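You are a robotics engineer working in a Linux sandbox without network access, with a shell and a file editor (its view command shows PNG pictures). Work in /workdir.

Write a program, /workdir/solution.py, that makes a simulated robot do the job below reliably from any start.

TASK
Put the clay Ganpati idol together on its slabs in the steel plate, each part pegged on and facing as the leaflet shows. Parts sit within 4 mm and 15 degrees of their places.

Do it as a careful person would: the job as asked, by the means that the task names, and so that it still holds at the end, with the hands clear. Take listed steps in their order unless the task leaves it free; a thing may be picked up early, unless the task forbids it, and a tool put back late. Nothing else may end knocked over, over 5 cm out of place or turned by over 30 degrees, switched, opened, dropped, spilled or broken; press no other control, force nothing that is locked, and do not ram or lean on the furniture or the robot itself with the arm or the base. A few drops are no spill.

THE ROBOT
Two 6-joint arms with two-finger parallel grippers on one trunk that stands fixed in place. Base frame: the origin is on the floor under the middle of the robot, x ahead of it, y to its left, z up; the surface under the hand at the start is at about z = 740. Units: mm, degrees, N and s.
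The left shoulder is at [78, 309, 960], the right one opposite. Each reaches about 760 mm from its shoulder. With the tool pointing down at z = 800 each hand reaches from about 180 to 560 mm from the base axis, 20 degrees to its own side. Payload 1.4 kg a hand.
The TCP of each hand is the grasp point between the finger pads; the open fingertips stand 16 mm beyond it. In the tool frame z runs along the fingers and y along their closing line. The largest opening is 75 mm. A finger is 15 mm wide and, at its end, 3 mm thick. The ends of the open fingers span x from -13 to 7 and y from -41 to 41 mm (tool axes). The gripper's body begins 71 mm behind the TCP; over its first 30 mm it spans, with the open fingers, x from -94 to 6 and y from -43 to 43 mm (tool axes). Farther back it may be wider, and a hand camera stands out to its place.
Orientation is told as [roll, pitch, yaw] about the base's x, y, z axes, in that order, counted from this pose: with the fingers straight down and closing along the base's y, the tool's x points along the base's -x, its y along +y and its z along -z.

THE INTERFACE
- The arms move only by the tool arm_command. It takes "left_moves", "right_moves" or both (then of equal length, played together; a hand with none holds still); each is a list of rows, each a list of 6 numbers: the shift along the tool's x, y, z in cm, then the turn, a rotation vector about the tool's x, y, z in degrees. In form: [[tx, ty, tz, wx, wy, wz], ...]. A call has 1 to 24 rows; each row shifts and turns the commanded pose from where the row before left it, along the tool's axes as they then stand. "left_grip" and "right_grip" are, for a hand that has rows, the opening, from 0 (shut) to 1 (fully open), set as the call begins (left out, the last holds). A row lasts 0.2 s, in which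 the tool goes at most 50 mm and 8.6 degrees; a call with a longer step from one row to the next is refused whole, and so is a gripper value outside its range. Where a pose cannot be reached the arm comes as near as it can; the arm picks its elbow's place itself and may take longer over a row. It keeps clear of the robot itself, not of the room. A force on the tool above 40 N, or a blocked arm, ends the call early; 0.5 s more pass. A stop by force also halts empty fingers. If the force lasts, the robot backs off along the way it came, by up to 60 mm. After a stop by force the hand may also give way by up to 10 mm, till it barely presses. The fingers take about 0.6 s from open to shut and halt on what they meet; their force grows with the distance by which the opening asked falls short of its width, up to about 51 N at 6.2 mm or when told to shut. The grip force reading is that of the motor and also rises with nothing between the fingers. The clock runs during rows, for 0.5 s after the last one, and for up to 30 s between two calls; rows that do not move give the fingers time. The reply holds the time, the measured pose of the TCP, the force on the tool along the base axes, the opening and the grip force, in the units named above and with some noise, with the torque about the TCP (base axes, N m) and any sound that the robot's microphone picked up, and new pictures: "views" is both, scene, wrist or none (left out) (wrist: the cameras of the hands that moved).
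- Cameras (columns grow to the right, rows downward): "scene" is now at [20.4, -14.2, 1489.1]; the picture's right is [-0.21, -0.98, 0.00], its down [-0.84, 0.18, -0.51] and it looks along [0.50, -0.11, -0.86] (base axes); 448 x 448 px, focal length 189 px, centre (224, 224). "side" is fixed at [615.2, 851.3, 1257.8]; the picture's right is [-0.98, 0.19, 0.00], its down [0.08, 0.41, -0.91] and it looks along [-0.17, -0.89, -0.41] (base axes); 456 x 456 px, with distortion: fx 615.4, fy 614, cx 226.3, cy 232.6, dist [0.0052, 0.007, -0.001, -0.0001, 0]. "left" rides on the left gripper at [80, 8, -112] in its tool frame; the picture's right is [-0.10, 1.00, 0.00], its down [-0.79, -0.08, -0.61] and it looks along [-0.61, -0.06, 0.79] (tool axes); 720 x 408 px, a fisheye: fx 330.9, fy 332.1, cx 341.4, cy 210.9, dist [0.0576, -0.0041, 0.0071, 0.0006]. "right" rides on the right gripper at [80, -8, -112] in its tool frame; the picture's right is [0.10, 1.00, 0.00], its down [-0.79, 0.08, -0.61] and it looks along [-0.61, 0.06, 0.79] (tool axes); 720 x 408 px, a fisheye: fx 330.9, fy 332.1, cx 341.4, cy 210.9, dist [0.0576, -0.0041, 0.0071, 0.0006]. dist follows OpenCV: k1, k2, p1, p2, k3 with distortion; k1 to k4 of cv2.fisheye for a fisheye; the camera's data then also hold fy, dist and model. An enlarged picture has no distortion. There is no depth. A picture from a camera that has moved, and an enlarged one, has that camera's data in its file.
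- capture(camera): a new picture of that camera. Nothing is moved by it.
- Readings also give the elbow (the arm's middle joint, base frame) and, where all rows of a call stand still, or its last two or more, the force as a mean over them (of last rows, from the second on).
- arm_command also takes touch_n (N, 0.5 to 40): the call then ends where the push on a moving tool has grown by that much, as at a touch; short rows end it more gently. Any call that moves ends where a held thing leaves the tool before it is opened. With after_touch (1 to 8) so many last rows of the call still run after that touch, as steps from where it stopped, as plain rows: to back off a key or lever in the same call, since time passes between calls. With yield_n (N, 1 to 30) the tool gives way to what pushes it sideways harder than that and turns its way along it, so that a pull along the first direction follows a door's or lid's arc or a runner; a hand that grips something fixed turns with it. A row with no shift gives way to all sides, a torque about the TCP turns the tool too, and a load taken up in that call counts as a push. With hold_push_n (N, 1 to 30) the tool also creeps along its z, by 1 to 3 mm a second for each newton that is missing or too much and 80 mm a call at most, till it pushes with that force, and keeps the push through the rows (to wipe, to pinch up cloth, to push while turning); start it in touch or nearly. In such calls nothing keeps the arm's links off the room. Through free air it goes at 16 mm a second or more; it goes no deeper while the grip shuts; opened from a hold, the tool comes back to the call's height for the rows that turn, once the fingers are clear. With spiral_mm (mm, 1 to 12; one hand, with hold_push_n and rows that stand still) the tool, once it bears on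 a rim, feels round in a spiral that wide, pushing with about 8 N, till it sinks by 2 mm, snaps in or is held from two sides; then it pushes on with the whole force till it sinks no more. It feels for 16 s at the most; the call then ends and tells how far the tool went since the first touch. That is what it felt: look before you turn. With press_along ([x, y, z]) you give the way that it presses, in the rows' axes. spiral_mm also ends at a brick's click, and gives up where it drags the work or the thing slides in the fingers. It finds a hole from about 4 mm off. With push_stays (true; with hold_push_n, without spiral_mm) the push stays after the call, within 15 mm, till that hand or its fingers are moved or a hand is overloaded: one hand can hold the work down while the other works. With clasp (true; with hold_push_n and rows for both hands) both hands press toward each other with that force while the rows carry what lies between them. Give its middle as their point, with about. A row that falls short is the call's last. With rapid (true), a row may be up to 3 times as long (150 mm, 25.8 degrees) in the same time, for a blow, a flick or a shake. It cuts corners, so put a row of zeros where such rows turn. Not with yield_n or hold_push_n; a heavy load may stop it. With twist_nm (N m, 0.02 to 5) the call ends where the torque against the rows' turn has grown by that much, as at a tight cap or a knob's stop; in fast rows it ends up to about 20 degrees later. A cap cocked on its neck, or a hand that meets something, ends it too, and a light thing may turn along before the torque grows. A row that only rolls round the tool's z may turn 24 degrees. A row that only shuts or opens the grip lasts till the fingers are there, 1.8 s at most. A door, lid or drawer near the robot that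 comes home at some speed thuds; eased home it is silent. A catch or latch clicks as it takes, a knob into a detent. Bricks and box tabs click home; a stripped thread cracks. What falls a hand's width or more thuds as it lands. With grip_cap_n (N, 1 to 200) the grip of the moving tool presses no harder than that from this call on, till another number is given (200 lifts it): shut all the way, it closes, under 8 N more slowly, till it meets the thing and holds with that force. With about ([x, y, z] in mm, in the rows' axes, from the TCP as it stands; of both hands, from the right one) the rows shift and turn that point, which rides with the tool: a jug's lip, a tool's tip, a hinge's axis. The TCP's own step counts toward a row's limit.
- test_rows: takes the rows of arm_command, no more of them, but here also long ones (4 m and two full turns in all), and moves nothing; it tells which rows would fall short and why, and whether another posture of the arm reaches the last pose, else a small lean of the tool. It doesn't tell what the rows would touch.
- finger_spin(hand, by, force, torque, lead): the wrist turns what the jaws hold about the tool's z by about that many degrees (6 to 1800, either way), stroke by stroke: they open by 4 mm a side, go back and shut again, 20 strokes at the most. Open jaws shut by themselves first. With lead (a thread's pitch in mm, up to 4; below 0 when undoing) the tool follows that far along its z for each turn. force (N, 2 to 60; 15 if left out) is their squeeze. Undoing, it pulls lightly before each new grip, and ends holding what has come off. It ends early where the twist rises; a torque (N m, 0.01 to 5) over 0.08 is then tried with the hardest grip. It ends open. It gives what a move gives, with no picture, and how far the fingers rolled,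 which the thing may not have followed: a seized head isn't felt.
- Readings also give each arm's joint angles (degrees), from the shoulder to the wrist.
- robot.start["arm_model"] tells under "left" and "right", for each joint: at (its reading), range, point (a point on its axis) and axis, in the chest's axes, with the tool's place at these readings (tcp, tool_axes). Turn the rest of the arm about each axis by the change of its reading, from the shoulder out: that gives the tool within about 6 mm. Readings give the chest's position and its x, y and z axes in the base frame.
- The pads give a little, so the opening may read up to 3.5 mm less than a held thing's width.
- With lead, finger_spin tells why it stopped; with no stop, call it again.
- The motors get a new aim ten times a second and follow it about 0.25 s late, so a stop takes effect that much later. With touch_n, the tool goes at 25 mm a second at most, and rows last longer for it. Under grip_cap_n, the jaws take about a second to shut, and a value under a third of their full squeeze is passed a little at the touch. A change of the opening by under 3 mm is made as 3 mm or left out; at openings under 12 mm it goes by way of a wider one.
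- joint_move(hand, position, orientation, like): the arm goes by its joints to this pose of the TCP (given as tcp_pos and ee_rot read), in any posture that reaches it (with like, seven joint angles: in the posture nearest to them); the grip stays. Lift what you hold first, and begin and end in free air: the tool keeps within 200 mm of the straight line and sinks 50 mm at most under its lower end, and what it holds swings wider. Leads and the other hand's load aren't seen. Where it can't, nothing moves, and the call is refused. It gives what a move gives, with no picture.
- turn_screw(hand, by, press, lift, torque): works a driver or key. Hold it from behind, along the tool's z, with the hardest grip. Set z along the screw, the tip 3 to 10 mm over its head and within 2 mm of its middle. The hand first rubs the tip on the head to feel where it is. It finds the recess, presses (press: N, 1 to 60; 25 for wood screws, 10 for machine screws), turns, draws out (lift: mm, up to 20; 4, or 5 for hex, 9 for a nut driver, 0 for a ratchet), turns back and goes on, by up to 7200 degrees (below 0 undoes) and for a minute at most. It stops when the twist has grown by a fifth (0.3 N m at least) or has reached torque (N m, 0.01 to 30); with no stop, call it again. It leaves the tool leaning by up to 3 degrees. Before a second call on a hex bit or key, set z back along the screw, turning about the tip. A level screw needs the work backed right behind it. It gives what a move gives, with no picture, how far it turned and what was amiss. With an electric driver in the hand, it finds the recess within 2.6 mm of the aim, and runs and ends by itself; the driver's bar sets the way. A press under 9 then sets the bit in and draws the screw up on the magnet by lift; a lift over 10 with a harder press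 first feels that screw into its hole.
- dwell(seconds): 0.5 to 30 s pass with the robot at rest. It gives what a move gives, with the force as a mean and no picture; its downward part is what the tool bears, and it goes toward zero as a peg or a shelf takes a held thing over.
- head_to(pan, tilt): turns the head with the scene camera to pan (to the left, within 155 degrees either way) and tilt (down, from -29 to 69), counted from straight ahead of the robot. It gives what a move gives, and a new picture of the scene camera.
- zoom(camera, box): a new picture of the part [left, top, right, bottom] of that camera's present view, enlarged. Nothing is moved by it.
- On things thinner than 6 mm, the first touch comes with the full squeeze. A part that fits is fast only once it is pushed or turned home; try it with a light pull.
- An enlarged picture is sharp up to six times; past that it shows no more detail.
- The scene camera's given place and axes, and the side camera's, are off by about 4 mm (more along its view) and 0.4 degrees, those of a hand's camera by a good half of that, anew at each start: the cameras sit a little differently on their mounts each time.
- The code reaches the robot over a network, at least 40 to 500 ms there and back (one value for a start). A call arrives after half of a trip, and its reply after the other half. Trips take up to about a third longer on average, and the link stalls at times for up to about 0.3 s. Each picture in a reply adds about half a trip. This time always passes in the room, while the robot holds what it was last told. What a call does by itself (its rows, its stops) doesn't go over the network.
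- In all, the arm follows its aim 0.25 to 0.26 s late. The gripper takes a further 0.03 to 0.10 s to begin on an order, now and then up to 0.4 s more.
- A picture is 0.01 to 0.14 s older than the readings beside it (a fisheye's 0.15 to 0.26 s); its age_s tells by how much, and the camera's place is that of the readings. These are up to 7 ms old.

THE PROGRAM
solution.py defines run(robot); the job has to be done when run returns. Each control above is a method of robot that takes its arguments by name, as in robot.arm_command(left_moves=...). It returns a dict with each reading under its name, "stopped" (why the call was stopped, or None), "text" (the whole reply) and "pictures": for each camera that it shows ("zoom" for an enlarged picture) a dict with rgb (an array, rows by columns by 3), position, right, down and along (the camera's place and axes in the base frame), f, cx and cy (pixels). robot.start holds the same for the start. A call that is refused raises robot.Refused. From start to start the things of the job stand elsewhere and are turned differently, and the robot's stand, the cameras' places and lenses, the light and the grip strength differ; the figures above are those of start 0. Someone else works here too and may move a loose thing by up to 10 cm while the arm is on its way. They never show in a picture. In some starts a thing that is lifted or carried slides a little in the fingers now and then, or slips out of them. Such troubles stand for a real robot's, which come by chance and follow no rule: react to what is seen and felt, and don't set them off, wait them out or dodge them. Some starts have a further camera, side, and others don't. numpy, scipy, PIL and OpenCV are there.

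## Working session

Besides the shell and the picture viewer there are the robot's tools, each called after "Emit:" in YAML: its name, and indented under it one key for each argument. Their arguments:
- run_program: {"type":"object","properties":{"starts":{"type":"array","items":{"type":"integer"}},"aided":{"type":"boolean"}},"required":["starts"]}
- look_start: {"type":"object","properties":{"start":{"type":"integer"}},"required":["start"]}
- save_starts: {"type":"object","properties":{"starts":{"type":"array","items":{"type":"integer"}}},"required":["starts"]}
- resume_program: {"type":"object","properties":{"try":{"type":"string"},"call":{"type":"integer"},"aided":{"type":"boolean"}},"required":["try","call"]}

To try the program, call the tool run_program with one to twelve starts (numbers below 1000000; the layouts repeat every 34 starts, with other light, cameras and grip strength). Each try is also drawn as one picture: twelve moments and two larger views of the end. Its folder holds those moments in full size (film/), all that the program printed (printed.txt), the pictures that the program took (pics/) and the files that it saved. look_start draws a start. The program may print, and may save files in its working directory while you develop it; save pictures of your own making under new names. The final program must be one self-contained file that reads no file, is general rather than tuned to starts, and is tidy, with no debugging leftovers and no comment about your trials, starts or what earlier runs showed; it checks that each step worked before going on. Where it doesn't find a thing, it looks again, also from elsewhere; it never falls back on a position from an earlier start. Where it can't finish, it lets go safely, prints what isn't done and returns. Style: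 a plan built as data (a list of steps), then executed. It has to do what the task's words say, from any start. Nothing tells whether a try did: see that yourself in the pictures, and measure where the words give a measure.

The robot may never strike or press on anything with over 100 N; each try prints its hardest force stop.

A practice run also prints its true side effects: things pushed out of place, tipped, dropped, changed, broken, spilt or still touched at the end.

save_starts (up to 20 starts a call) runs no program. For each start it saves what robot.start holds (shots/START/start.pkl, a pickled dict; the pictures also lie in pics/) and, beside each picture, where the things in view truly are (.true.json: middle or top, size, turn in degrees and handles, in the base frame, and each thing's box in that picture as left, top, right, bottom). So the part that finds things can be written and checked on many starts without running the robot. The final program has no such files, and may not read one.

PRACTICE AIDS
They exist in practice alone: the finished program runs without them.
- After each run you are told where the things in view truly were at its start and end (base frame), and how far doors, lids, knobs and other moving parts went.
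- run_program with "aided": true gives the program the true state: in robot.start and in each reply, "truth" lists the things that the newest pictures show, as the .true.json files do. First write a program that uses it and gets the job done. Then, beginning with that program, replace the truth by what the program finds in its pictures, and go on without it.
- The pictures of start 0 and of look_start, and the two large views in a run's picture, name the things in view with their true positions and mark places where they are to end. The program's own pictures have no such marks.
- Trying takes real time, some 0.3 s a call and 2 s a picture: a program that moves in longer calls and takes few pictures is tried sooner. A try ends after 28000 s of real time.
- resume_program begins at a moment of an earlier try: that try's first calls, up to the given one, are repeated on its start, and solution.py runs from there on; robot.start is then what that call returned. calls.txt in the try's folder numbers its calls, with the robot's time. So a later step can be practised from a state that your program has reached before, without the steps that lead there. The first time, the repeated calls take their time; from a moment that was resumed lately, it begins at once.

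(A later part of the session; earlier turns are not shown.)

```bash
cd /workdir && cat src/72_looking.py src/74_handling.py
```

```text
# ======================================================================== finding out where things are

NEIGHBOURHOOD = 95.0


def is_gone(share, length):
    """Whether so little of an outline is borne out that the thing can't be there."""
    return share < 0.3 and length > 40


class Scout:
    """Keeps the room up to date with the cameras."""

    def __init__(self, rig):
        self.rig, self.robot, self.scene_error, self.inspected = rig, rig.robot, np.eye(4), []

    @property
    def room(self):
        return self.rig.room

    def overview(self, pan=-10, tilt=58):
        """The table as the scene camera shows it with the empty arms out of the way."""
        for arm in self.rig.arms:
            self.rig.step_aside(arm)
        whole = View.of(self.robot.head_to(pan=pan, tilt=tilt)['pictures']['scene'])
        uv = whole.project([(x, y, TABLE) for x in range(180, 860, 20) for y in range(-760, 560, 20)])
        tiles, side = [], 75
        for top in np.arange(uv[:, 1].min(), uv[:, 1].max() - 12, 62):
            u = uv[(uv[:, 1] >= top) & (uv[:, 1] < top + side), 0]
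            for left in np.linspace(u.min(), u.max() - side, int(np.ceil((np.ptp(u) - side) / 64)) + 1):
                corner = np.clip([left, top], 0, len(whole.rgb) - side).astype(int)
                reply = self.robot.zoom(camera='scene', box=[*corner.tolist(), *(corner + side).tolist()])
                tiles.append(View.of(reply['pictures']['zoom']))
        plan = mosaic(tiles, whole, (150, -800), (930, 620))
        plan.T = self.scene_error @ plan.T
        return plan

    def locate_slabs(self):
        """An overview that shows the slabs, and their pose."""
        for pan, tilt in ((-10, 58), (-22, 52), (2, 62)):
            plan = self.overview(pan, tilt)
            base = find_base(plan)
            if base is not None:
                error = pose(p=(base[:3, 3] - plan.eye) * (TABLE - base[2, 3]) / (base[2, 3] - plan.eye[2]))
                return plan, base, error
        raise Trouble('the slabs are not to be seen')

    def survey(self):
        """Finds the slabs, the furniture and the parts roughly, from above."""
        plan, base, error = self.locate_slabs()
        self.scene_error, plan.T, base = error @ self.scene_error, error @ plan.T, error @ base
        self.rig.room, self.rig.doubt = Room(base, *find_furniture(plan, base)), 18
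        self.guess(plan, False)

    def guess(self, plan, in_plate):
        """Puts what an overview shows in the place of earlier guesses, as far as it explains the clay there."""
        def shows(piece, known):
            region = silhouette(piece, plan)
            return not region.any() or unexplained(plan, known)[region].mean() > 0.3

        room, earlier = self.room, self.room.loose
        room.loose = [piece for piece in earlier if piece.sure and shows(piece, [])]
        room.loose += recognise(plan, self.missing(), room.pieces(), room.levels,
                                lambda at: room.on_table(at) and (in_plate or not room.in_plate(at)))
        room.loose += [piece for piece in earlier if piece not in room.loose and shows(piece, room.pieces())]
        keep('plan', plan, room)  # dev

    def missing(self):
        """The kinds of the parts that are neither seated, nor held, nor surely found."""
        kinds = [step.kind for step in PLAN if step.name not in self.room.seated]
        for piece in [arm.load for arm in self.rig.arms if arm.load] + [piece for piece in self.room.loose if piece.sure]:
            if piece.kind in kinds:
                kinds.remove(piece.kind)
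        return kinds

    def calibrate(self):
        """Learns the arms' errors from the pegs of the bare slabs, seen in many postures."""
        rig, base, sightings = self.rig, self.room.base, []
        for arm in rig.arms:
            visited, seen = [arm.q], 0
            while seen < 10 and len(visited) < 20:
                rig.visit(arm, rig.vantages(arm, apply(base, BASE_PEGS), (200, 400), (25, 88),
                                            lambda ways, q: -cdist(q, visited).min(1) / 20))
                visited.append(arm.q)
                view = arm.look(base[:3, 3] + 25 * Z, 130)
                match = match_base_pegs(view, base, 50)
                if match:
                    sightings.append(Sighting(view, arm.posture, *match))
                    seen += 1
            rig.step_aside(arm)
        models = {arm.hand: arm.model for arm in rig.arms}
        misses = calibrate(sightings, models, base)[1] if sightings else []
        sightings = [sighting for sighting, miss in zip(sightings, misses) if miss < 2.5]
        if min(sum(sighting.view.hand == hand for sighting in sightings) for hand in HANDS) < 5:
            raise Trouble('the pegs on the slabs do not show well enough')
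        found, misses = calibrate(sightings, models, base)
        log('calibrated', misses, (found - base)[:3, 3])  # dev
        self.room.move(found @ inv(base))
        self.scene_error, rig.doubt = found @ inv(base) @ self.scene_error, 0

    def take_vantage(self, arm, centre, pieces, earlier, ranges=(220, 340), elevations=(20, 85)):
        """Brings a camera to see a place or the pieces there from another side than earlier pictures did."""
        def dislike(ways, _):
            return 8 * np.maximum(ways @ sides.T - 0.4, 0).max(1, initial=0) + 3 * (ways[:, 2] - 0.75) ** 2

        sides = np.reshape([unit(view.eye - centre) for view in earlier], (-1, 3))
        points = centre + 15 * np.r_[bearing(np.arange(0, 360, 90), 0), [Z]]
        if norm((arm.other.tool[:3, 3] - centre)[:2]) < 260:
            self.rig.step_aside(arm.other)
        self.rig.visit(arm, self.rig.vantages(arm, points, ranges, elevations, dislike, pieces))

    def inspect(self, centre, pieces=()):
        """Looks at a place closely and brings the loose parts there up to date; gives those, and the pictures."""
        def near(at, radius=0.0):
            return (norm((at - centre)[:2]) < NEIGHBOURHOOD + 0.3 * radius and room.on_table(at)
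                    and all(view.shows(view.project(at), 0.5 * radius * view.scale(at)) for view in views))

        arm = min((arm for arm in self.rig.arms if not arm.load), key=lambda arm: norm(centre - SHOULDER[arm.hand]))
        room, views = self.room, []
        for _ in range(2):
            self.take_vantage(arm, centre, pieces, views)
            views.append(arm.look(centre, 135))
        if room.in_plate(centre):
            self.fit_idol([view.facing(centre, 135, 2) for view in views], centre, 8)
        expected = [piece for piece in room.loose if piece in pieces or near(piece.centre, piece.radius)]
        found = [piece for piece in sorted(expected, key=lambda piece: -piece.share) if self.confirm(piece, views)]
        unseated = [step.kind for step in PLAN if step.name not in room.seated]
        for view in views:
            for piece in recognise(view.facing(centre, 135, 1.6), unseated, room.pieces(), room.levels, near):
                expected.append(piece)
                room.loose.append(piece)
                if self.confirm(piece, views):
                    found.append(piece)
                    alike = [other for other in room.loose if other.sure and other.kind is piece.kind]
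                    for other in alike if len(alike) > unseated.count(piece.kind) else []:
                        other.sure = other in found
        for piece in expected:
            if piece not in found and not self.is_bare(piece, views):
                room.loose.append(piece)
        for piece, twin in itertools.combinations(sorted(found, key=lambda piece: -piece.share), 2):
            if twin in room.loose and piece.distance(apply(twin.T, thinned(twin.solid.points, 100))).mean() < 4:
                room.loose.remove(twin)
        self.inspected.append(centre)
        return [piece for piece in found if piece in room.loose], views

    def is_bare(self, piece, views):
        """Whether pictures show a piece's place, and no clay there but that of other parts."""
        known, clay = self.room.pieces(), []
        for view in close_ups(piece, views):
            points, normals = piece.rim(view.eye, [*known, *view.hidden_by], 2, view)
            if len(points):
                clay += list(sample(unexplained(view, known), view.project(points - 3 * normals)[None])[0])
        under_others = any(other.distance(piece.centre[None])[0] < 5 for other in known)
        return np.mean(clay) < 0.2 if len(clay) > piece.radius else under_others

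    def confirm(self, piece, views):
        """Makes sure of a loose piece from close pictures, or strikes it off."""
        known = self.room.hiding(piece)
        seen = tested([piece], close_ups(piece, views), known)[0] if piece.sure else piece
        if not piece.sure or seen.share < piece.share - 0.12:
            seen = identify(piece, views, known, self.room.levels)
        log('seen', piece.kind.shape.__name__, piece.sure, round(seen.share, 2), seen.centre - piece.centre)  # dev
        keep('confirm', seen, views, known)  # dev
        piece.sure = seen.share > 0.62
        if piece.sure:
            piece.T, piece.share = seen.T, seen.share
        else:
            self.room.loose.remove(piece)
        return piece.sure

    def find(self, kind, seat):
        """The loose part of a kind that lies nearest to a seat, as close pictures have just shown it, and those."""
        looked = []
        for search in (list, self.look_over, lambda: self.unseen_places(looked[:1])):
            places, before = search(), len(looked)
            while True:
                likely = sorted((piece for piece in self.room.loose if piece.kind is kind
                                 and sum(norm(piece.centre - at) < 25 for at in looked[before:]) <= 2 * piece.sure),
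                                key=lambda piece: norm(piece.centre - seat) - 300 * piece.sure)[:1]
                if not likely and not places:
                    break
                centre = likely[0].centre if likely else places.pop(0)
                looked += [centre] * len(likely)
                with contextlib.suppress(OutOfReach):
                    found, views = self.inspect(centre, likely)
                    for piece in found:
                        if piece.kind is kind and (piece in likely or norm(piece.centre - centre) < 25):
                            return piece, views
        raise Lost('it is nowhere to be seen')

    def look_over(self):
        """Renews the guesses from a new overview; gives their places."""
        self.guess(self.overview(), True)
        return [piece.centre for piece in sorted(self.room.loose, key=lambda piece: piece.share) if not piece.sure]

    def unseen_places(self, last_seen):
        """Places all over the table: first those round where a part was last seen, or else on the boards."""
        room = self.room
        places = np.array([(room.base[0, 3] + ahead, y, BOARD)
                           for ahead in range(-190, 280, 115) for y in range(-690, 500, 115)])
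        places = places[room.on_table(places)]
        if last_seen:
            return list(places[np.argsort(norm(places - last_seen[0]))])
        ranks = np.min([np.maximum(board.distance(places), 0) for board in room.levels], 0)
        ranks += 300 * room.in_plate(places) + 300 * (cdist(places, [*self.inspected, Z]).min(1) < 50)
        return list(places[np.argsort(ranks)])

    def fit_idol(self, views, pivot, reach, doubted=(), holder=None, swing=4.0):
        """Fits the seated parts and a holder's load to pictures, in the first one's reckoning; gives their shares."""
        room, idol = self.room, loosely(np.eye(4), pivot, (0.4, 0.4, 0.7), reach / 3)
        things = {}
        for name, piece in room.seated.items():
            play = (0, 0) if name == 'slabs' else ((2, 2, 6), 1.2) if name in doubted else ((0.8, 0.8, 2), 0.4)
            things[name] = piece.solid, (*idol, *loosely(piece.T, apply(piece.T, piece.kind.hole), *play))
        if holder:
            things['load'] = holder.load.solid, (holder.tool, *loosely(holder.load.T, PINCH, (2, swing, 2), (2, 1, 2)))
        shots = [Shot(view, () if view is views[0] else loosely(view.T, pivot, 0.4, reach / 2), things, room.loose)
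                 for view in views]
        for shot in shots if reach > 4 else []:
            slide([shot], shot.camera[1] if shot is not shots[0] else idol[1], reach)
        fit(shots, (3, 2.5, 2, 1.3, 0.9, 0.9))
        log('fitted', 'idol', idol[1].x, 'cam', *(shot.camera[1].x[3:] for shot in shots[1:]),  # dev
            *((name, things[name][1][-2].x) for name in (['load'] if holder else [*doubted][-1:])))  # dev
        keep('observe', shots)  # dev
        for name, piece in room.seated.items():
            piece.T = end_of(things[name][1])
        if holder:
            holder.load.T = inv(holder.tool) @ end_of(things['load'][1])
        return {name: agreement(shots, name) for name in things}

    def review(self, doubted, may_have_moved=True):
        """Looks at the idol from several sides; gives the shares of its parts."""
        room = self.room
        centre, views = apply(room.base, (0, 0, 60)), []
        for arm in self.rig.arms:
            for _ in range(0 if arm.load else 3 if arm.other.load else 2):
                self.take_vantage(arm, centre, list(room.seated.values()), views, (260, 380), (12, 60))
                views.append(arm.look(centre, 135, 2))
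        shares = self.fit_idol(views, centre, 8, doubted)
        if may_have_moved and shares['slabs'][0] < 0.35:
            _, base, error = self.locate_slabs()
            room.move_idol(error @ base)
            return self.review(doubted, False)
        for name in doubted:
            if shares[name][0] < 0.5 and room.seated[name].kind not in (SLABS, TRUNK):
                shares[name] = max(shares[name][0], self.seek_turned(room.seated[name], views)), shares[name][1]
        room.level()
        return shares

    def seek_turned(self, piece, views):
        """Gives the share of a seated part that has turned on its peg, and its pose then; or else 0."""
        foot, yaws = apply(piece.T, piece.kind.hole), np.arange(0, 360 / piece.kind.alike, 24)
        best = tested([Piece(piece.kind, turned(piece.T, yaw * Z, foot)) for yaw in yaws], close_ups(piece, views),
                      self.room.pieces(piece))[0]
        log('turned', round(best.share, 2), rotvec((best.T @ inv(piece.T))[:3, :3]))  # dev
        if best.share < 0.65:
            return 0.0
        piece.T = best.T
        return best.share
# ======================================================================== taking, leaving and passing parts

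GRIP, FIRM_GRIP = 20, 48
SLIPS = [(0 * Y, 7), (0 * Y, 18), *((sign * swing, 9) for swing in (14 * Y, 30 * Y, 15 * Z, 15 * X, 50 * Y, 75 * Y)
                                    for sign in (1, -1))]
HALO_SLIPS = [(swing * Y, 48) for swing in (0, 15, -15, 30, -30, 50, -50)]


class Handler:
    """Takes parts and lets them go."""

    def __init__(self, rig, scout):
        self.rig, self.scout = rig, scout

    @property
    def room(self):
        return self.rig.room

    def sight(self, arm, piece, earlier, reach, needed=True):
        """Fits a piece anew to a picture from where the arm stands; earlier views tell how deep it lies in that."""
        arm.settle()
        views = close_ups(piece, [*earlier, arm.look(piece.centre, 1.15 * piece.radius + 22)])
        drift = loosely(np.eye(4), piece.centre, 0.5, reach / 2.5)
        chain = (*drift, *loosely(piece.T, piece.centre, 2, 1))
        shots = [Shot(view, () if view is views[-1] else (*drift, *loosely(view.T, piece.centre, 0, 0.7)),
                      {piece: (piece.solid, chain)}, self.room.hiding(piece)) for view in views]
        slide(shots[-1:], drift[1], reach)
        fit(shots)
        share = agreement(shots[-1:], piece)[0]
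        log('sighted', round(share, 2), (end_of(chain) - piece.T)[:3, 3], rotvec((end_of(chain) @ inv(piece.T))[:3, :3]))  # dev
        keep('sight', shots)  # dev
        if share < 0.45:
            if needed:
                raise Trouble('it is not where it was seen')
            return earlier
        piece.T = end_of(chain)
        return [shot.view for shot in shots]

    def grasp(self, arm, piece, grasp, width, views):
        """Shuts the fingers on a piece, so that it lies at grasp in the tool's axes."""
        goal, opening = piece.T @ inv(grasp), width + TO_TAKE
        self.rig.approach(arm, goal, -self.rig.stand_off(arm, goal, piece, opening) * goal[:3, 2], opening)
        start = arm.tool
        try:
            for back, step, reach in ((18, 11, 7), (0, 5, 3)):
                views = self.sight(arm, piece, views, reach, needed=not arm.other.load)
                goal = piece.T @ inv(grasp)
                if arm.creep(backed(goal, back), goal[:3, 2], step, 1.0 + back / 10, give=8) > 3.5:
                    raise Trouble('the fingers met something on their way')
            if piece.kind is EAR and piece.T[2, 2] < 0.75:
                self.touch_down(arm)
            arm.wait(3, grip=0, grip_cap_n=GRIP)
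            arm.wait(2)
            log('gripped', round(width, 1), arm.gap, arm.reply[arm.hand + '_finger_force'], (arm.tool - goal)[:3, 3])  # dev
            if not (6 if piece.kind is HALO else max(width - 8, 1.5)) < arm.gap < width + 4:
                arm.wait(1, grip=opening)
                raise Trouble('the fingers did not close on it as they should')
        except Trouble:
            self.withdraw(arm, -arm.tool[:3, 2], (arm.tool - start)[:3, 3] @ arm.tool[:3, 2])
            raise
        held = inv(arm.tool) @ piece.T
        arm.load = Piece(piece.kind, squared(piece.kind, shifted(held, (grasp - held)[1, 3] * Y)))
        arm.load.sure = True
        if piece.kind is HALO:
            arm.wait(2, grip=0, grip_cap_n=FIRM_GRIP)

    def touch_down(self, arm):
        """Sets the fingertips on the ground if they are near it, so that a flat part can't slip out under them."""
        tips = carried(arm.tool, finger_balls(arm.gap))
        height = (tips[:, 2] - tips[:, 3] - level_at(self.room.levels, tips[:, :3])).min()
        log('tips', height)  # dev
        if -1.5 < height < 4:
            arm.creep(shifted(arm.tool, -(height + 2.5) * Z), -Z, 2, guided=10, give=4)

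    def withdraw(self, arm, way, distance, careful=14):
        """Moves the tool straight off, gently at first."""
        tool = arm.tool
        for _ in range(2):
            arm.recover_aim()
            try:
                arm.creep(shifted(tool, min(careful, distance) * way), way, 3.5, give=8)
                if distance > careful:
                    arm.steer(shifted(tool, distance * way))
                return
            except OutOfReach:
                self.rig.step_aside(arm.other)

    def pick(self, arm, piece, grasp, width, views):
        way = self.room.way_out(piece)
        if views[-1].hand != arm.hand:
            views = self.sight_from_afar(arm, piece, views)
        self.grasp(arm, piece, grasp, width, views)
        self.room.loose.remove(piece)
        pegged = self.room.pegged(piece)
        if pegged and piece.kind is HALO:
            self.room.turn_board(piece.centre, 0.8 * rotvec((arm.held.T @ inv(piece.T))[:3, :3])[2])
        self.withdraw(arm, way, LIFT[2], 18 if pegged else 8)
        if self.see_load(arm) > 6:
            arm.load.sure = False

    def sight_from_afar(self, arm, piece, views):
        """Brings a piece that the other arm's camera has seen into this arm's reckoning."""
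        self.scout.take_vantage(arm, piece.centre, [piece], views)
        return self.sight(arm, piece, views, 12)

    def see_load(self, arm, watcher=None):
        """Finds how the load lies between the fingers; tells by how many mm it has slid.

        The halo takes the other arm as a watcher, since the hand's own camera sees its disc edge-on."""
        arm.settle()
        if arm.gap < 1.5:
            raise Trouble('it has slipped out of the fingers')
        load, tool, fits = arm.load, arm.tool, []
        if load.kind is HALO and abs(load.T[1, 1]) > 0.95 and not watcher:
            return 0.0
        view = close_ups(arm.held, [(watcher or arm).look(arm.held.centre, 1.15 * load.radius + 22)])[0]
        for swing, reach in HALO_SLIPS if watcher else SLIPS:
            chain = (tool, *loosely(turned(load.T, swing, PINCH), PINCH, (4, 9, 4), (reach / 2.3, 1, reach / 2.3)))
            shots = [Shot(view, (), {load: (load.solid, chain)})]
            slide(shots, chain[2], (reach, 0, reach))
            fit(shots, (4, 3, 2, 1.3, 0.9))
            found, length = agreement(shots, load)
            share = found * min(length / 40, 1)
            fits.append((share - 0.14 * bool(fits) - norm(swing) / 600, share, length, inv(tool) @ end_of(chain), shots))
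            if fits[-1][0] > 0.76:
                break
        _, share, length, T, shots = max(fits, key=lambda entry: entry[0])
        log('load', len(fits), round(share, 2), (T - load.T)[:3, 3], rotvec((T @ inv(load.T))[:3, :3]), arm.gap)  # dev
        keep('load', shots)  # dev
        if share < 0.4:
            load.sure = length < 40
            return 0.0 if load.sure else np.inf
        slid = norm(apply(T, load.solid.points) - apply(load.T, load.solid.points)).mean()
        load.T, load.sure = T, True
        return slid

    def release(self, arm):
        """Opens the fingers as wide as suits what stands round them; gives the piece as they leave it."""
        piece, openings = arm.held, np.clip(arm.gap + 1.5 + np.array([TO_LEAVE, 10, 14, 19]), 12.5, OPEN)
        q = arm.solve(backed(arm.tool, np.array([0, 6, 14, 24, 36])))[0]
        obstacles = [piece, *self.room.obstacles(), *arm.other.obstacles()[1:4]]
        gaps = [np.minimum(arm.leeway(q, opening, obstacles), 5).sum() for opening in openings]
        arm.load, piece.share, piece.sure = None, 0.9, True
        arm.wait(2, grip=openings[np.argmax(gaps)])
        return piece

    def back_off(self, arm, piece):
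        self.withdraw(arm, -arm.tool[:3, 2], self.rig.stand_off(arm, arm.tool, piece, arm.gap))

    def put_down(self, arm, tool):
        rest = tool @ arm.load.T
        self.rig.approach(arm, tool, LIFT)
        self.see_load(arm)
        tool = rest @ inv(arm.load.T)
        arm.steer(shifted(tool, 14 * Z))
        depth = 5 if arm.load.sure else 15
        left = arm.creep(shifted(tool, -depth * Z), -Z, 2, guided=depth + 8, give=4) - depth
        log('put down', left)  # dev
        if left > 11 and arm.load.sure and arm.load.kind is not HALO:
            self.room.furniture.insert(0, Box.standing(arm.held.centre[:2], (30, 30), 0, TABLE + 25))
            self.withdraw(arm, Z, LIFT[2] - left)
            raise Trouble('something lies where it was to rest')
        piece = self.release(arm)
        piece.T = set_down(piece.kind, piece.T, self.room.levels)
        self.room.loose.append(piece)
        self.back_off(arm, piece)

    def hand_over(self, giver, tool, grasp, width):
        taker = giver.other
        self.rig.step_aside(taker)
        self.rig.travel(giver, giver.solve(tool)[0])
        self.see_load(giver)
        piece = giver.held
        views = self.sight_from_afar(taker, piece, [giver.look(piece.centre, 1.15 * piece.radius + 22)])
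        self.grasp(taker, piece, grasp, width, views)
        self.back_off(giver, self.release(giver))
        self.see_load(taker)
```

```bash
cd /workdir && cat src/75_seating.py src/76_job.py src/43_parts.py
```

```text
# ======================================================================== putting a part on its peg

SEARCH = [(0, 0, 0), (0, 0, 0), (2, 0, 0), (-2, 0, 0), (0, 2, 0), (0, -2, 0)]
FEEL = 0.85 * np.sqrt(np.arange(8))[:, None] * bearing(137.5 * np.arange(8), 0)


class Seating:
    """Puts the part that an arm holds on the peg of a step, while the other arm's camera watches.

    While it is wary, it stops at pictures that leave a doubt. swing is by how much the part's turn between the
    fingers may be off."""

    def __init__(self, handler, step, arm, tool, wary):
        self.handler, self.rig, self.room, self.step, self.arm = handler, handler.rig, handler.room, step, arm
        seats = seat_choices(step.kind, self.room.seat(step))[0][:, 0]
        self.turn = inv(seats[0]) @ seats[norm(rotvec((inv(seats) @ tool @ arm.load.T)[:, :3, :3])).argmin()]
        self.wary, self.swing = wary, 4.0

    @property
    def seat(self):
        return self.room.seat(self.step) @ self.turn

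    @property
    def foot(self):
        return apply(self.seat, self.step.kind.hole)

    @property
    def hole(self):
        """The part's hole in the tool's axes."""
        return apply(self.arm.load.T, self.step.kind.hole)

    @property
    def out(self):
        return -self.room.seat(self.step)[:3, :3] @ self.step.kind.way_in

    def tool(self, height=0.0):
        """The tool's pose with the part at a height over its seat."""
        return shifted(self.seat @ inv(self.arm.load.T), height * self.out)

    def misfit(self):
        """How far the held part's hole lies over its peg's foot, and beside the peg."""
        off = apply(self.arm.tool, self.hole) - self.foot
        return off @ self.out, norm(np.cross(off, self.out))

    def carry_out(self):
        arm, handler, step, clear = self.arm, self.handler, self.step, self.step.length + 25
        if step.kind is HALO:
            self.show()
        self.rig.approach(arm, self.tool(), clear * self.out)
        slid = handler.see_load(arm)
        if self.wary and (slid > 9 or slid > 3.5 and not self.has_room()):
            raise Trouble('it has slid in the fingers')
        width, heights = (24, (25, 45, 65)) if step.kind is HALO else (7, (5, step.length + 5))
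        self.post_watcher(self.tool(), width, heights)
        self.observe(8)
        arm.steer(self.tool(clear))
        try:
            if not any(self.lower(frame(self.out, X) @ offset) for offset in SEARCH):
                raise Upset('it does not go onto its peg')
        except Trouble:
            if arm.gap > 1.5:
                handler.withdraw(arm, self.out, clear - self.misfit()[0])
            raise
        if step.on in STEPS:
            self.straighten()
        self.room.seated[step.name] = piece = handler.release(arm)
        handler.back_off(arm, piece)
        piece.share = self.observe(3)
        self.room.level()

    def has_room(self):
        """Whether the hand can get to the seat with the part as it now lies in the fingers."""
        visit = Visits(self.arm, self.tool()[None, None], self.arm.gap + 1.5, 0, TO_LEAVE,
                       (self.step.length + 25) * self.out, self.room.obstacles(), 1.5)
        return len(cheapest([visit])[0]) > 0

    def show(self):
        """Holds the halo up beside the idol, which hides its foot at the seat, to learn how it hangs in the fingers."""
        arm = self.arm
        shifts = [(ahead, SIDE[arm.hand] * aside, 50) for aside in (115, 90, -115) for ahead in (0, -35, 30)]
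        for tool in shifted(self.tool(), np.array(shifts)):
            q, margin = arm.solve(tool[None])
            if margin[0] > 3 and arm.allowed(q)[0] and arm.leeway(q, OPEN, self.room.obstacles(), True, arm.load)[0] > 6:
                self.rig.approach(arm, tool, 0 * Z)
                self.post_watcher(tool, 24, (0, 50, 100), 300)
                if self.observe(8) < 0.5 and self.wary and self.handler.see_load(arm, arm.other) > 8:
                    raise Trouble('it has slid in the fingers')
                if self.observe(3) > 0.55:
                    self.swing = 0.25
                return

    def post_watcher(self, tool, width, heights, nearest=190):
        """Brings the other camera to see the part's foot along the fingers' closing line, which their own can't."""
        def dislike(ways, _):
            return 5 * (1 - (ways @ tool[:3, 1]) ** 2) + 2 * (ways @ self.out) ** 2

        arm = self.arm
        ring = width * bearing(np.arange(0, 360, 90), 0) @ frame(self.out, tool[:3, 1]).T
        points = np.concatenate([apply(tool, self.hole) + height * self.out + ring for height in heights])
        holder = [*arm.obstacles(tool)[:4], *arm.obstacles(backed(tool, 1.4 * STAND_OFF))[:4]]
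        self.rig.visit(arm.other, self.rig.vantages(arm.other, points, (nearest, 540), (6, 72), dislike,
                                                    keep_off=holder, floor=TABLE + 45))

    def observe(self, reach):
        """Fits the idol and the part to a picture from each hand; gives the part's share."""
        arm, name = self.arm, self.step.name
        arm.settle()
        part = arm.held if arm.load else self.room.seated[name]
        centre = (self.foot + part.centre) / 2
        radius = max(norm(part.centre - centre) + part.radius + 8, 72)
        views = [hand.look(centre, radius, 2.6 if radius < 90 else 2) for hand in (arm, arm.other)]
        shares = self.handler.scout.fit_idol(views, self.foot, reach, [name], arm if arm.load else None, self.swing)
        log('shares', shares['load' if arm.load else name][0], shares[self.step.on][0],  # dev
            np.array(self.misfit() if arm.load else self.room.astray(self.step, self.room.seated[name])))  # dev
        if arm.load and self.wary and is_gone(*shares[self.step.on]):
            raise Upset(f'the {self.step.on} cannot be made out')
        return shares['load' if arm.load else name][0]

    def lower(self, offset):
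        """One try to slide the part onto its peg; tells whether it is so far on that it may be let go."""
        arm, length, down = self.arm, self.step.length, -self.out
        above = self.misfit()[0] > length + 7
        arm.creep(self.tool(length + 7), down if above else -down, 6 if above else 3, 1.5, give=8, point=self.hole)
        if self.observe(3) < 0.35 and self.wary:
            raise Trouble('it does not lie in the fingers as it did')
        if arm.solve(np.array([self.tool(), self.tool(length)]))[1].min() < 1:
            raise OutOfReach('the arm cannot hold it square to its seat')
        left = arm.creep(shifted(self.tool(-1), offset), down, 2.2, 0.8, length + 2.5, point=self.hole,
                         feel=FEEL @ frame(down, X).T)
        log('lowered', left - 1)  # dev
        for give in (7, 11, None):
            self.observe(3)
            height, beside = self.misfit()
            if not (give and 2.2 < height < length - 2 and beside < 3.5):
                return height < (3 if self.step.kind is TRUNK else length - 5) and beside < 5
            arm.creep(self.tool(-1), down, 2.2, guided=length + 10, give=give, point=self.hole)

    def straighten(self):
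        """Leads the part round with the one that bears it, if that has turned on its own peg."""
        arm, bearer = self.arm, self.room.seated[self.step.on]
        yaw = rotvec((bearer.T @ inv(self.room.place(STEPS[self.step.on])))[:3, :3])[2]
        straight = turned(bearer.T, -yaw * Z, apply(bearer.T, bearer.kind.hole))
        goal, middle = self.room.seat(self.step, straight) @ self.turn @ inv(arm.load.T), arm.load.centre
        move = apply(goal, middle) - apply(self.tool(), middle)
        if norm(move) > 1.3 and arm.solve(goal)[1] > 1:
            log('straighten', yaw, move)  # dev
            arm.creep(goal, unit(move), 1.5, give=5, point=middle)
            self.observe(3)
# ======================================================================== the job

PATIENCE = 8
TIME_LIMIT = 14000
ALLOWED = 4.0, 15.0


class Job:
    """Works through the plan, and takes up again what has come undone."""

    def __init__(self, robot):
        self.rig = Rig(robot)
        self.scout = Scout(self.rig)
        self.handler = Handler(self.rig, self.scout)
        self.planner, self.upset = None, False
        self.setbacks, self.seatings, self.tried = Counter(), Counter(), {step.name: [] for step in PLAN}

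    @property
    def room(self):
        return self.rig.room

    @property
    def holder(self):
        return next((arm for arm in self.rig.arms if arm.load), None)

    def prepare(self):
        """Finds the things and calibrates the arms; tells whether that worked."""
        for _ in range(3):
            with self.caught('getting ready'):
                self.scout.survey()
                self.scout.calibrate()
                return True
        return False

    def next_step(self):
        """The first step still to do whose peg is there, as long as patience and time last."""
        seated, in_time = self.room.seated, max(arm.reply['t'] for arm in self.rig.arms) < TIME_LIMIT
        return next((step for step in PLAN if step.name not in seated and step.on in seated
                     and self.setbacks[step.name] < PATIENCE and in_time), None)

    def assemble(self):
        """Carries out the steps, and sets down a part that is left in a hand."""
        self.setbacks.clear()
        while step := self.next_step():
            keep('state', self, step)  # dev
            with self.caught(step.name):
                self.advance(step)
        for _ in range(4):
            with self.caught('putting it back'):
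                if self.holder:
                    self.move_on(None)

    @contextlib.contextmanager
    def caught(self, name):
        """Counts a trouble against a step, and brings the arms into a known state."""
        try:
            yield
        except (Trouble, self.rig.robot.Refused) as trouble:
            print(f'{name}: {trouble}')
            log('TROUBLE', name, trouble)  # dev
            self.setbacks[name] += PATIENCE if isinstance(trouble, Lost) else 1
            self.upset |= isinstance(trouble, Upset)
            for arm in self.rig.arms:
                arm.recover_aim()
                arm.wait(1)
                if arm.load and arm.gap < 1.5:
                    self.room.loose.append(Piece(arm.load.kind, set_down(arm.load.kind, arm.held.T, self.room.levels)))
                    self.upset |= bool(self.room.in_plate(arm.held.centre, 60))
                    arm.load = None

    def advance(self, step):
        """Takes the step's part one stage further on its way to its seat."""
        self.setbacks[step.name] += 0.3
        if self.upset:
            self.upset = False
            self.audit(list(self.room.seated))
        elif self.holder:
            self.move_on(step)
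        else:
            self.fetch(step)

    def fetch(self, step):
        """Takes the step's part, or else a part that keeps the hands from it."""
        piece, views = self.scout.find(step.kind, self.room.seat(step)[:3, 3])
        if self.sits(step, piece):
            self.room.loose.remove(piece)
            self.room.seated[step.name] = piece
            return
        planner = Planner(self.rig.arms, self.room, step, piece, self.tried[step.name], self.setbacks[step.name] > 3)
        choice = planner.first_grasp()
        if not choice and (hindrance := planner.hindrance()):
            piece, views = self.scout.find(hindrance[0].kind, hindrance[0].centre)
            its_step = next(other for other in PLAN if other.kind is piece.kind)
            planner = Planner(self.rig.arms, self.room, its_step, piece, self.tried[its_step.name], keep_off=hindrance[1])
            choice = planner.first_grasp()
        if not choice:
            raise Trouble('there is no way to take it')
        arm, grasp, width = choice
        log('PICK', piece.kind.shape.__name__, arm.hand, round(width), round(angle((piece.T @ inv(grasp))[:3, 2], -Z)))  # dev
        self.planner = planner
        self.tried[planner.step.name].append(grasp)
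        self.handler.pick(arm, piece, grasp, width, views)

    def move_on(self, step):
        """Seats the held part, passes it to the other hand, or sets it down."""
        arm, planner = self.holder, self.planner
        if planner.step is not step and planner.keep_off is None:
            planner.keep_off = []
        route = planner.onward(arm)
        if route.action == 'rest':
            self.handler.put_down(arm, route.tool)
        elif route.action == 'pass':
            self.handler.hand_over(arm, route.tool, route.onward, route.width)
        else:
            Seating(self.handler, step, arm, route.tool, self.setbacks[step.name] < 4).carry_out()
            self.seatings[step.name] += 1
            for arm in self.rig.arms:
                arm.barred = arm.barred[:0]
            piece = self.room.seated[step.name]
            if piece.share < 0.5 or not self.sits(step, piece):
                self.audit([step.name], strict=True)

    def sits(self, step, piece, strict=True):
        """Whether a piece is at the step's place; if strict, well within what is allowed at its first two seatings."""
        bears = any(other.on == step.name for other in PLAN)
        bounds = (2.6 if bears else 3.2, 11) if strict and self.seatings[step.name] < 3 else ALLOWED
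        return np.less(self.room.astray(step, piece), bounds).all()

    def audit(self, names, strict=False):
        """Looks at the idol closely; of the named parts, those count as loose again that are gone or sit askew."""
        seated, shares = self.room.seated, self.scout.review(names)
        log('AUDIT', *(f'{step.name} {shares[step.name][0]:.2f} {np.array(self.room.astray(step, seated[step.name]))};'  # dev
                       for step in PLAN if step.name in names))  # dev
        for step in PLAN:
            if step.name in seated and (step.name in names or step.on not in seated):
                piece, gone = seated[step.name], is_gone(*shares[step.name]) or step.on not in seated
                laden = any(other.on == step.name and other.name in seated for other in PLAN)
                piece.share = shares[step.name][0]
                if gone or not (laden or self.sits(step, piece, strict)):
                    print(f'{step.name}: it does not sit as it should')
                    log('TROUBLE', step.name, 'unseated', gone)  # dev
                    piece.sure = not gone
                    self.room.loose.append(seated.pop(step.name))

    def undone(self):
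        seated = self.room.seated
        return [step.name for step in PLAN if step.name not in seated or not self.sits(step, seated[step.name], False)]


def run(robot):
    job = Job(robot)
    if job.prepare():
        for _ in range(3):
            job.assemble()
            with job.caught('checking the idol'):
                job.audit(list(job.room.seated))
                if len(job.room.seated) > len(PLAN):
                    break
    for arm in job.rig.arms:
        with job.caught('taking the hands away'):
            job.rig.step_aside(arm)
    print('Not done: ' + ', '.join(job.undone()) if job.undone() else 'The idol is put together.')
# ======================================================================== the kinds of parts, and their places

@dataclass(frozen=True)
class Kind:
    """A shape within two corners, the place where it takes its peg, and the turns about z that leave it alike."""
    shape: object
    low: tuple
    high: tuple
    hole: tuple
    alike: int = 1
    way_in: tuple = (0, 0, -1)

    def solid(self):
        return Solid(self.shape, self.low, self.high, float(np.clip(norm(np.subtract(self.high, self.low)) / 140, 0.6, 1.3)))


ROUND = 24
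SLABS = Kind(slabs, (-101, -91, 0), (101, 81, 40), (0, 0, 0))
BOLSTER = Kind(bolster, (-26, -13, -11), (26, 13, 12), (0, 0, -9.7), 2)
BELLY = Kind(belly, (-28, -28, -28), (28, 28, 28), (0, 0, -27.8), ROUND)
RIGHT_LEG = Kind(right_leg, (-34, -35, -17), (34, 35, 18), (-14.6, -13, -15.8))
LEFT_LEG = Kind(left_leg, (-34, -35, -17), (34, 35, 18), (14.6, -13, -15.8))
CHEST = Kind(chest, (-41, -23, -21), (41, 22, 22), (0, -0.5, -20.5))
BLESSING_ARM = Kind(blessing_arm, (-13, -32, -24), (12, 32, 25), (1.2, -2.8, -23))
OPEN_ARM = Kind(open_arm, (-10, -44, -24), (15, 41, 25), (1.35, 5, -23))
HEAD = Kind(head, (-23, -27, -27), (23, 27, 27), (0, 2.1, -26.5))
TRUNK = Kind(trunk, (-10, -26, -51), (28, 16, 12), (0, 0, 0), way_in=tuple(bearing(90, -20)))
EAR = Kind(ear, (-22, -8, -22), (23, 8, 23), (-13.6, 0, -22.7))
CROWN = Kind(crown, (-22, -22, -22), (22, 22, 22), (0, 0, -21.5), ROUND)
MOUSE = Kind(mouse, (-21, -11, -10), (22, 11, 12), (2.3, 0.6, -9.2))
MODAK = Kind(modak, (-10, -10, -11), (10, 10, 11), (0, 0, -11.8), ROUND)
HALO = Kind(halo, (-53, -8, -79), (53, 8, 80), (0, 0, -79))
FINGER = Kind(finger, (-95, 0, -63), (8, 23, 17), (0, 0, 0))
WRIST = Kind(wrist, (-96, -45, -190), (106, 45, -60), (0, 0, 0))


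@dataclass(frozen=True)
class Step:
    """A part goes on a peg of another: the peg's foot in that one's axes, its length, and the part's turn on it."""
    name: str
    kind: Kind
    on: str
    peg: tuple
    length: float
    yaw: float = 0.0


PLAN = [
    Step('right bolster', BOLSTER, 'slabs', (-56.4, 43.7, 27.0), 11.0),
    Step('left bolster', BOLSTER, 'slabs', (56.4, 43.7, 27.0), 11.0),
    Step('belly', BELLY, 'slabs', (0, 10.4, 27.0), 11.4),
    Step('right leg', RIGHT_LEG, 'slabs', (-52.4, -25.9, 27.0), 11.6),
    Step('left leg', LEFT_LEG, 'slabs', (52.4, -25.9, 27.0), 11.6),
    Step('mouse', MOUSE, 'slabs', (40.4, -72.3, 14.8), 8.6),
    Step('chest', CHEST, 'belly', (0, 0, 15.0), 12.5),
    Step('blessing arm', BLESSING_ARM, 'right leg', (-14.2, -0.1, 7.1), 10.0),
    Step('open-handed arm', OPEN_ARM, 'left leg', (14.2, -0.1, 7.1), 10.0),
    Step('head', HEAD, 'chest', (0, -0.5, 8.9), 12.4),
    Step('trunk', TRUNK, 'head', (0, -19.4, -10.9), 15.5),
    Step('right ear', EAR, 'chest', (-32.2, 1.5, 8.9), 12.4, 180),
    Step('left ear', EAR, 'chest', (32.2, 1.5, 8.9), 12.4),
    Step('crown', CROWN, 'head', (0, 2.1, 15.0), 11.0),
    Step('modak', MODAK, 'open-handed arm', (1.5, -30.7, -15.2), 10.0),
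    Step('halo', HALO, 'slabs', (0, 53.7, 27.0), 11.3),
]
STEPS = {step.name: step for step in PLAN}
```

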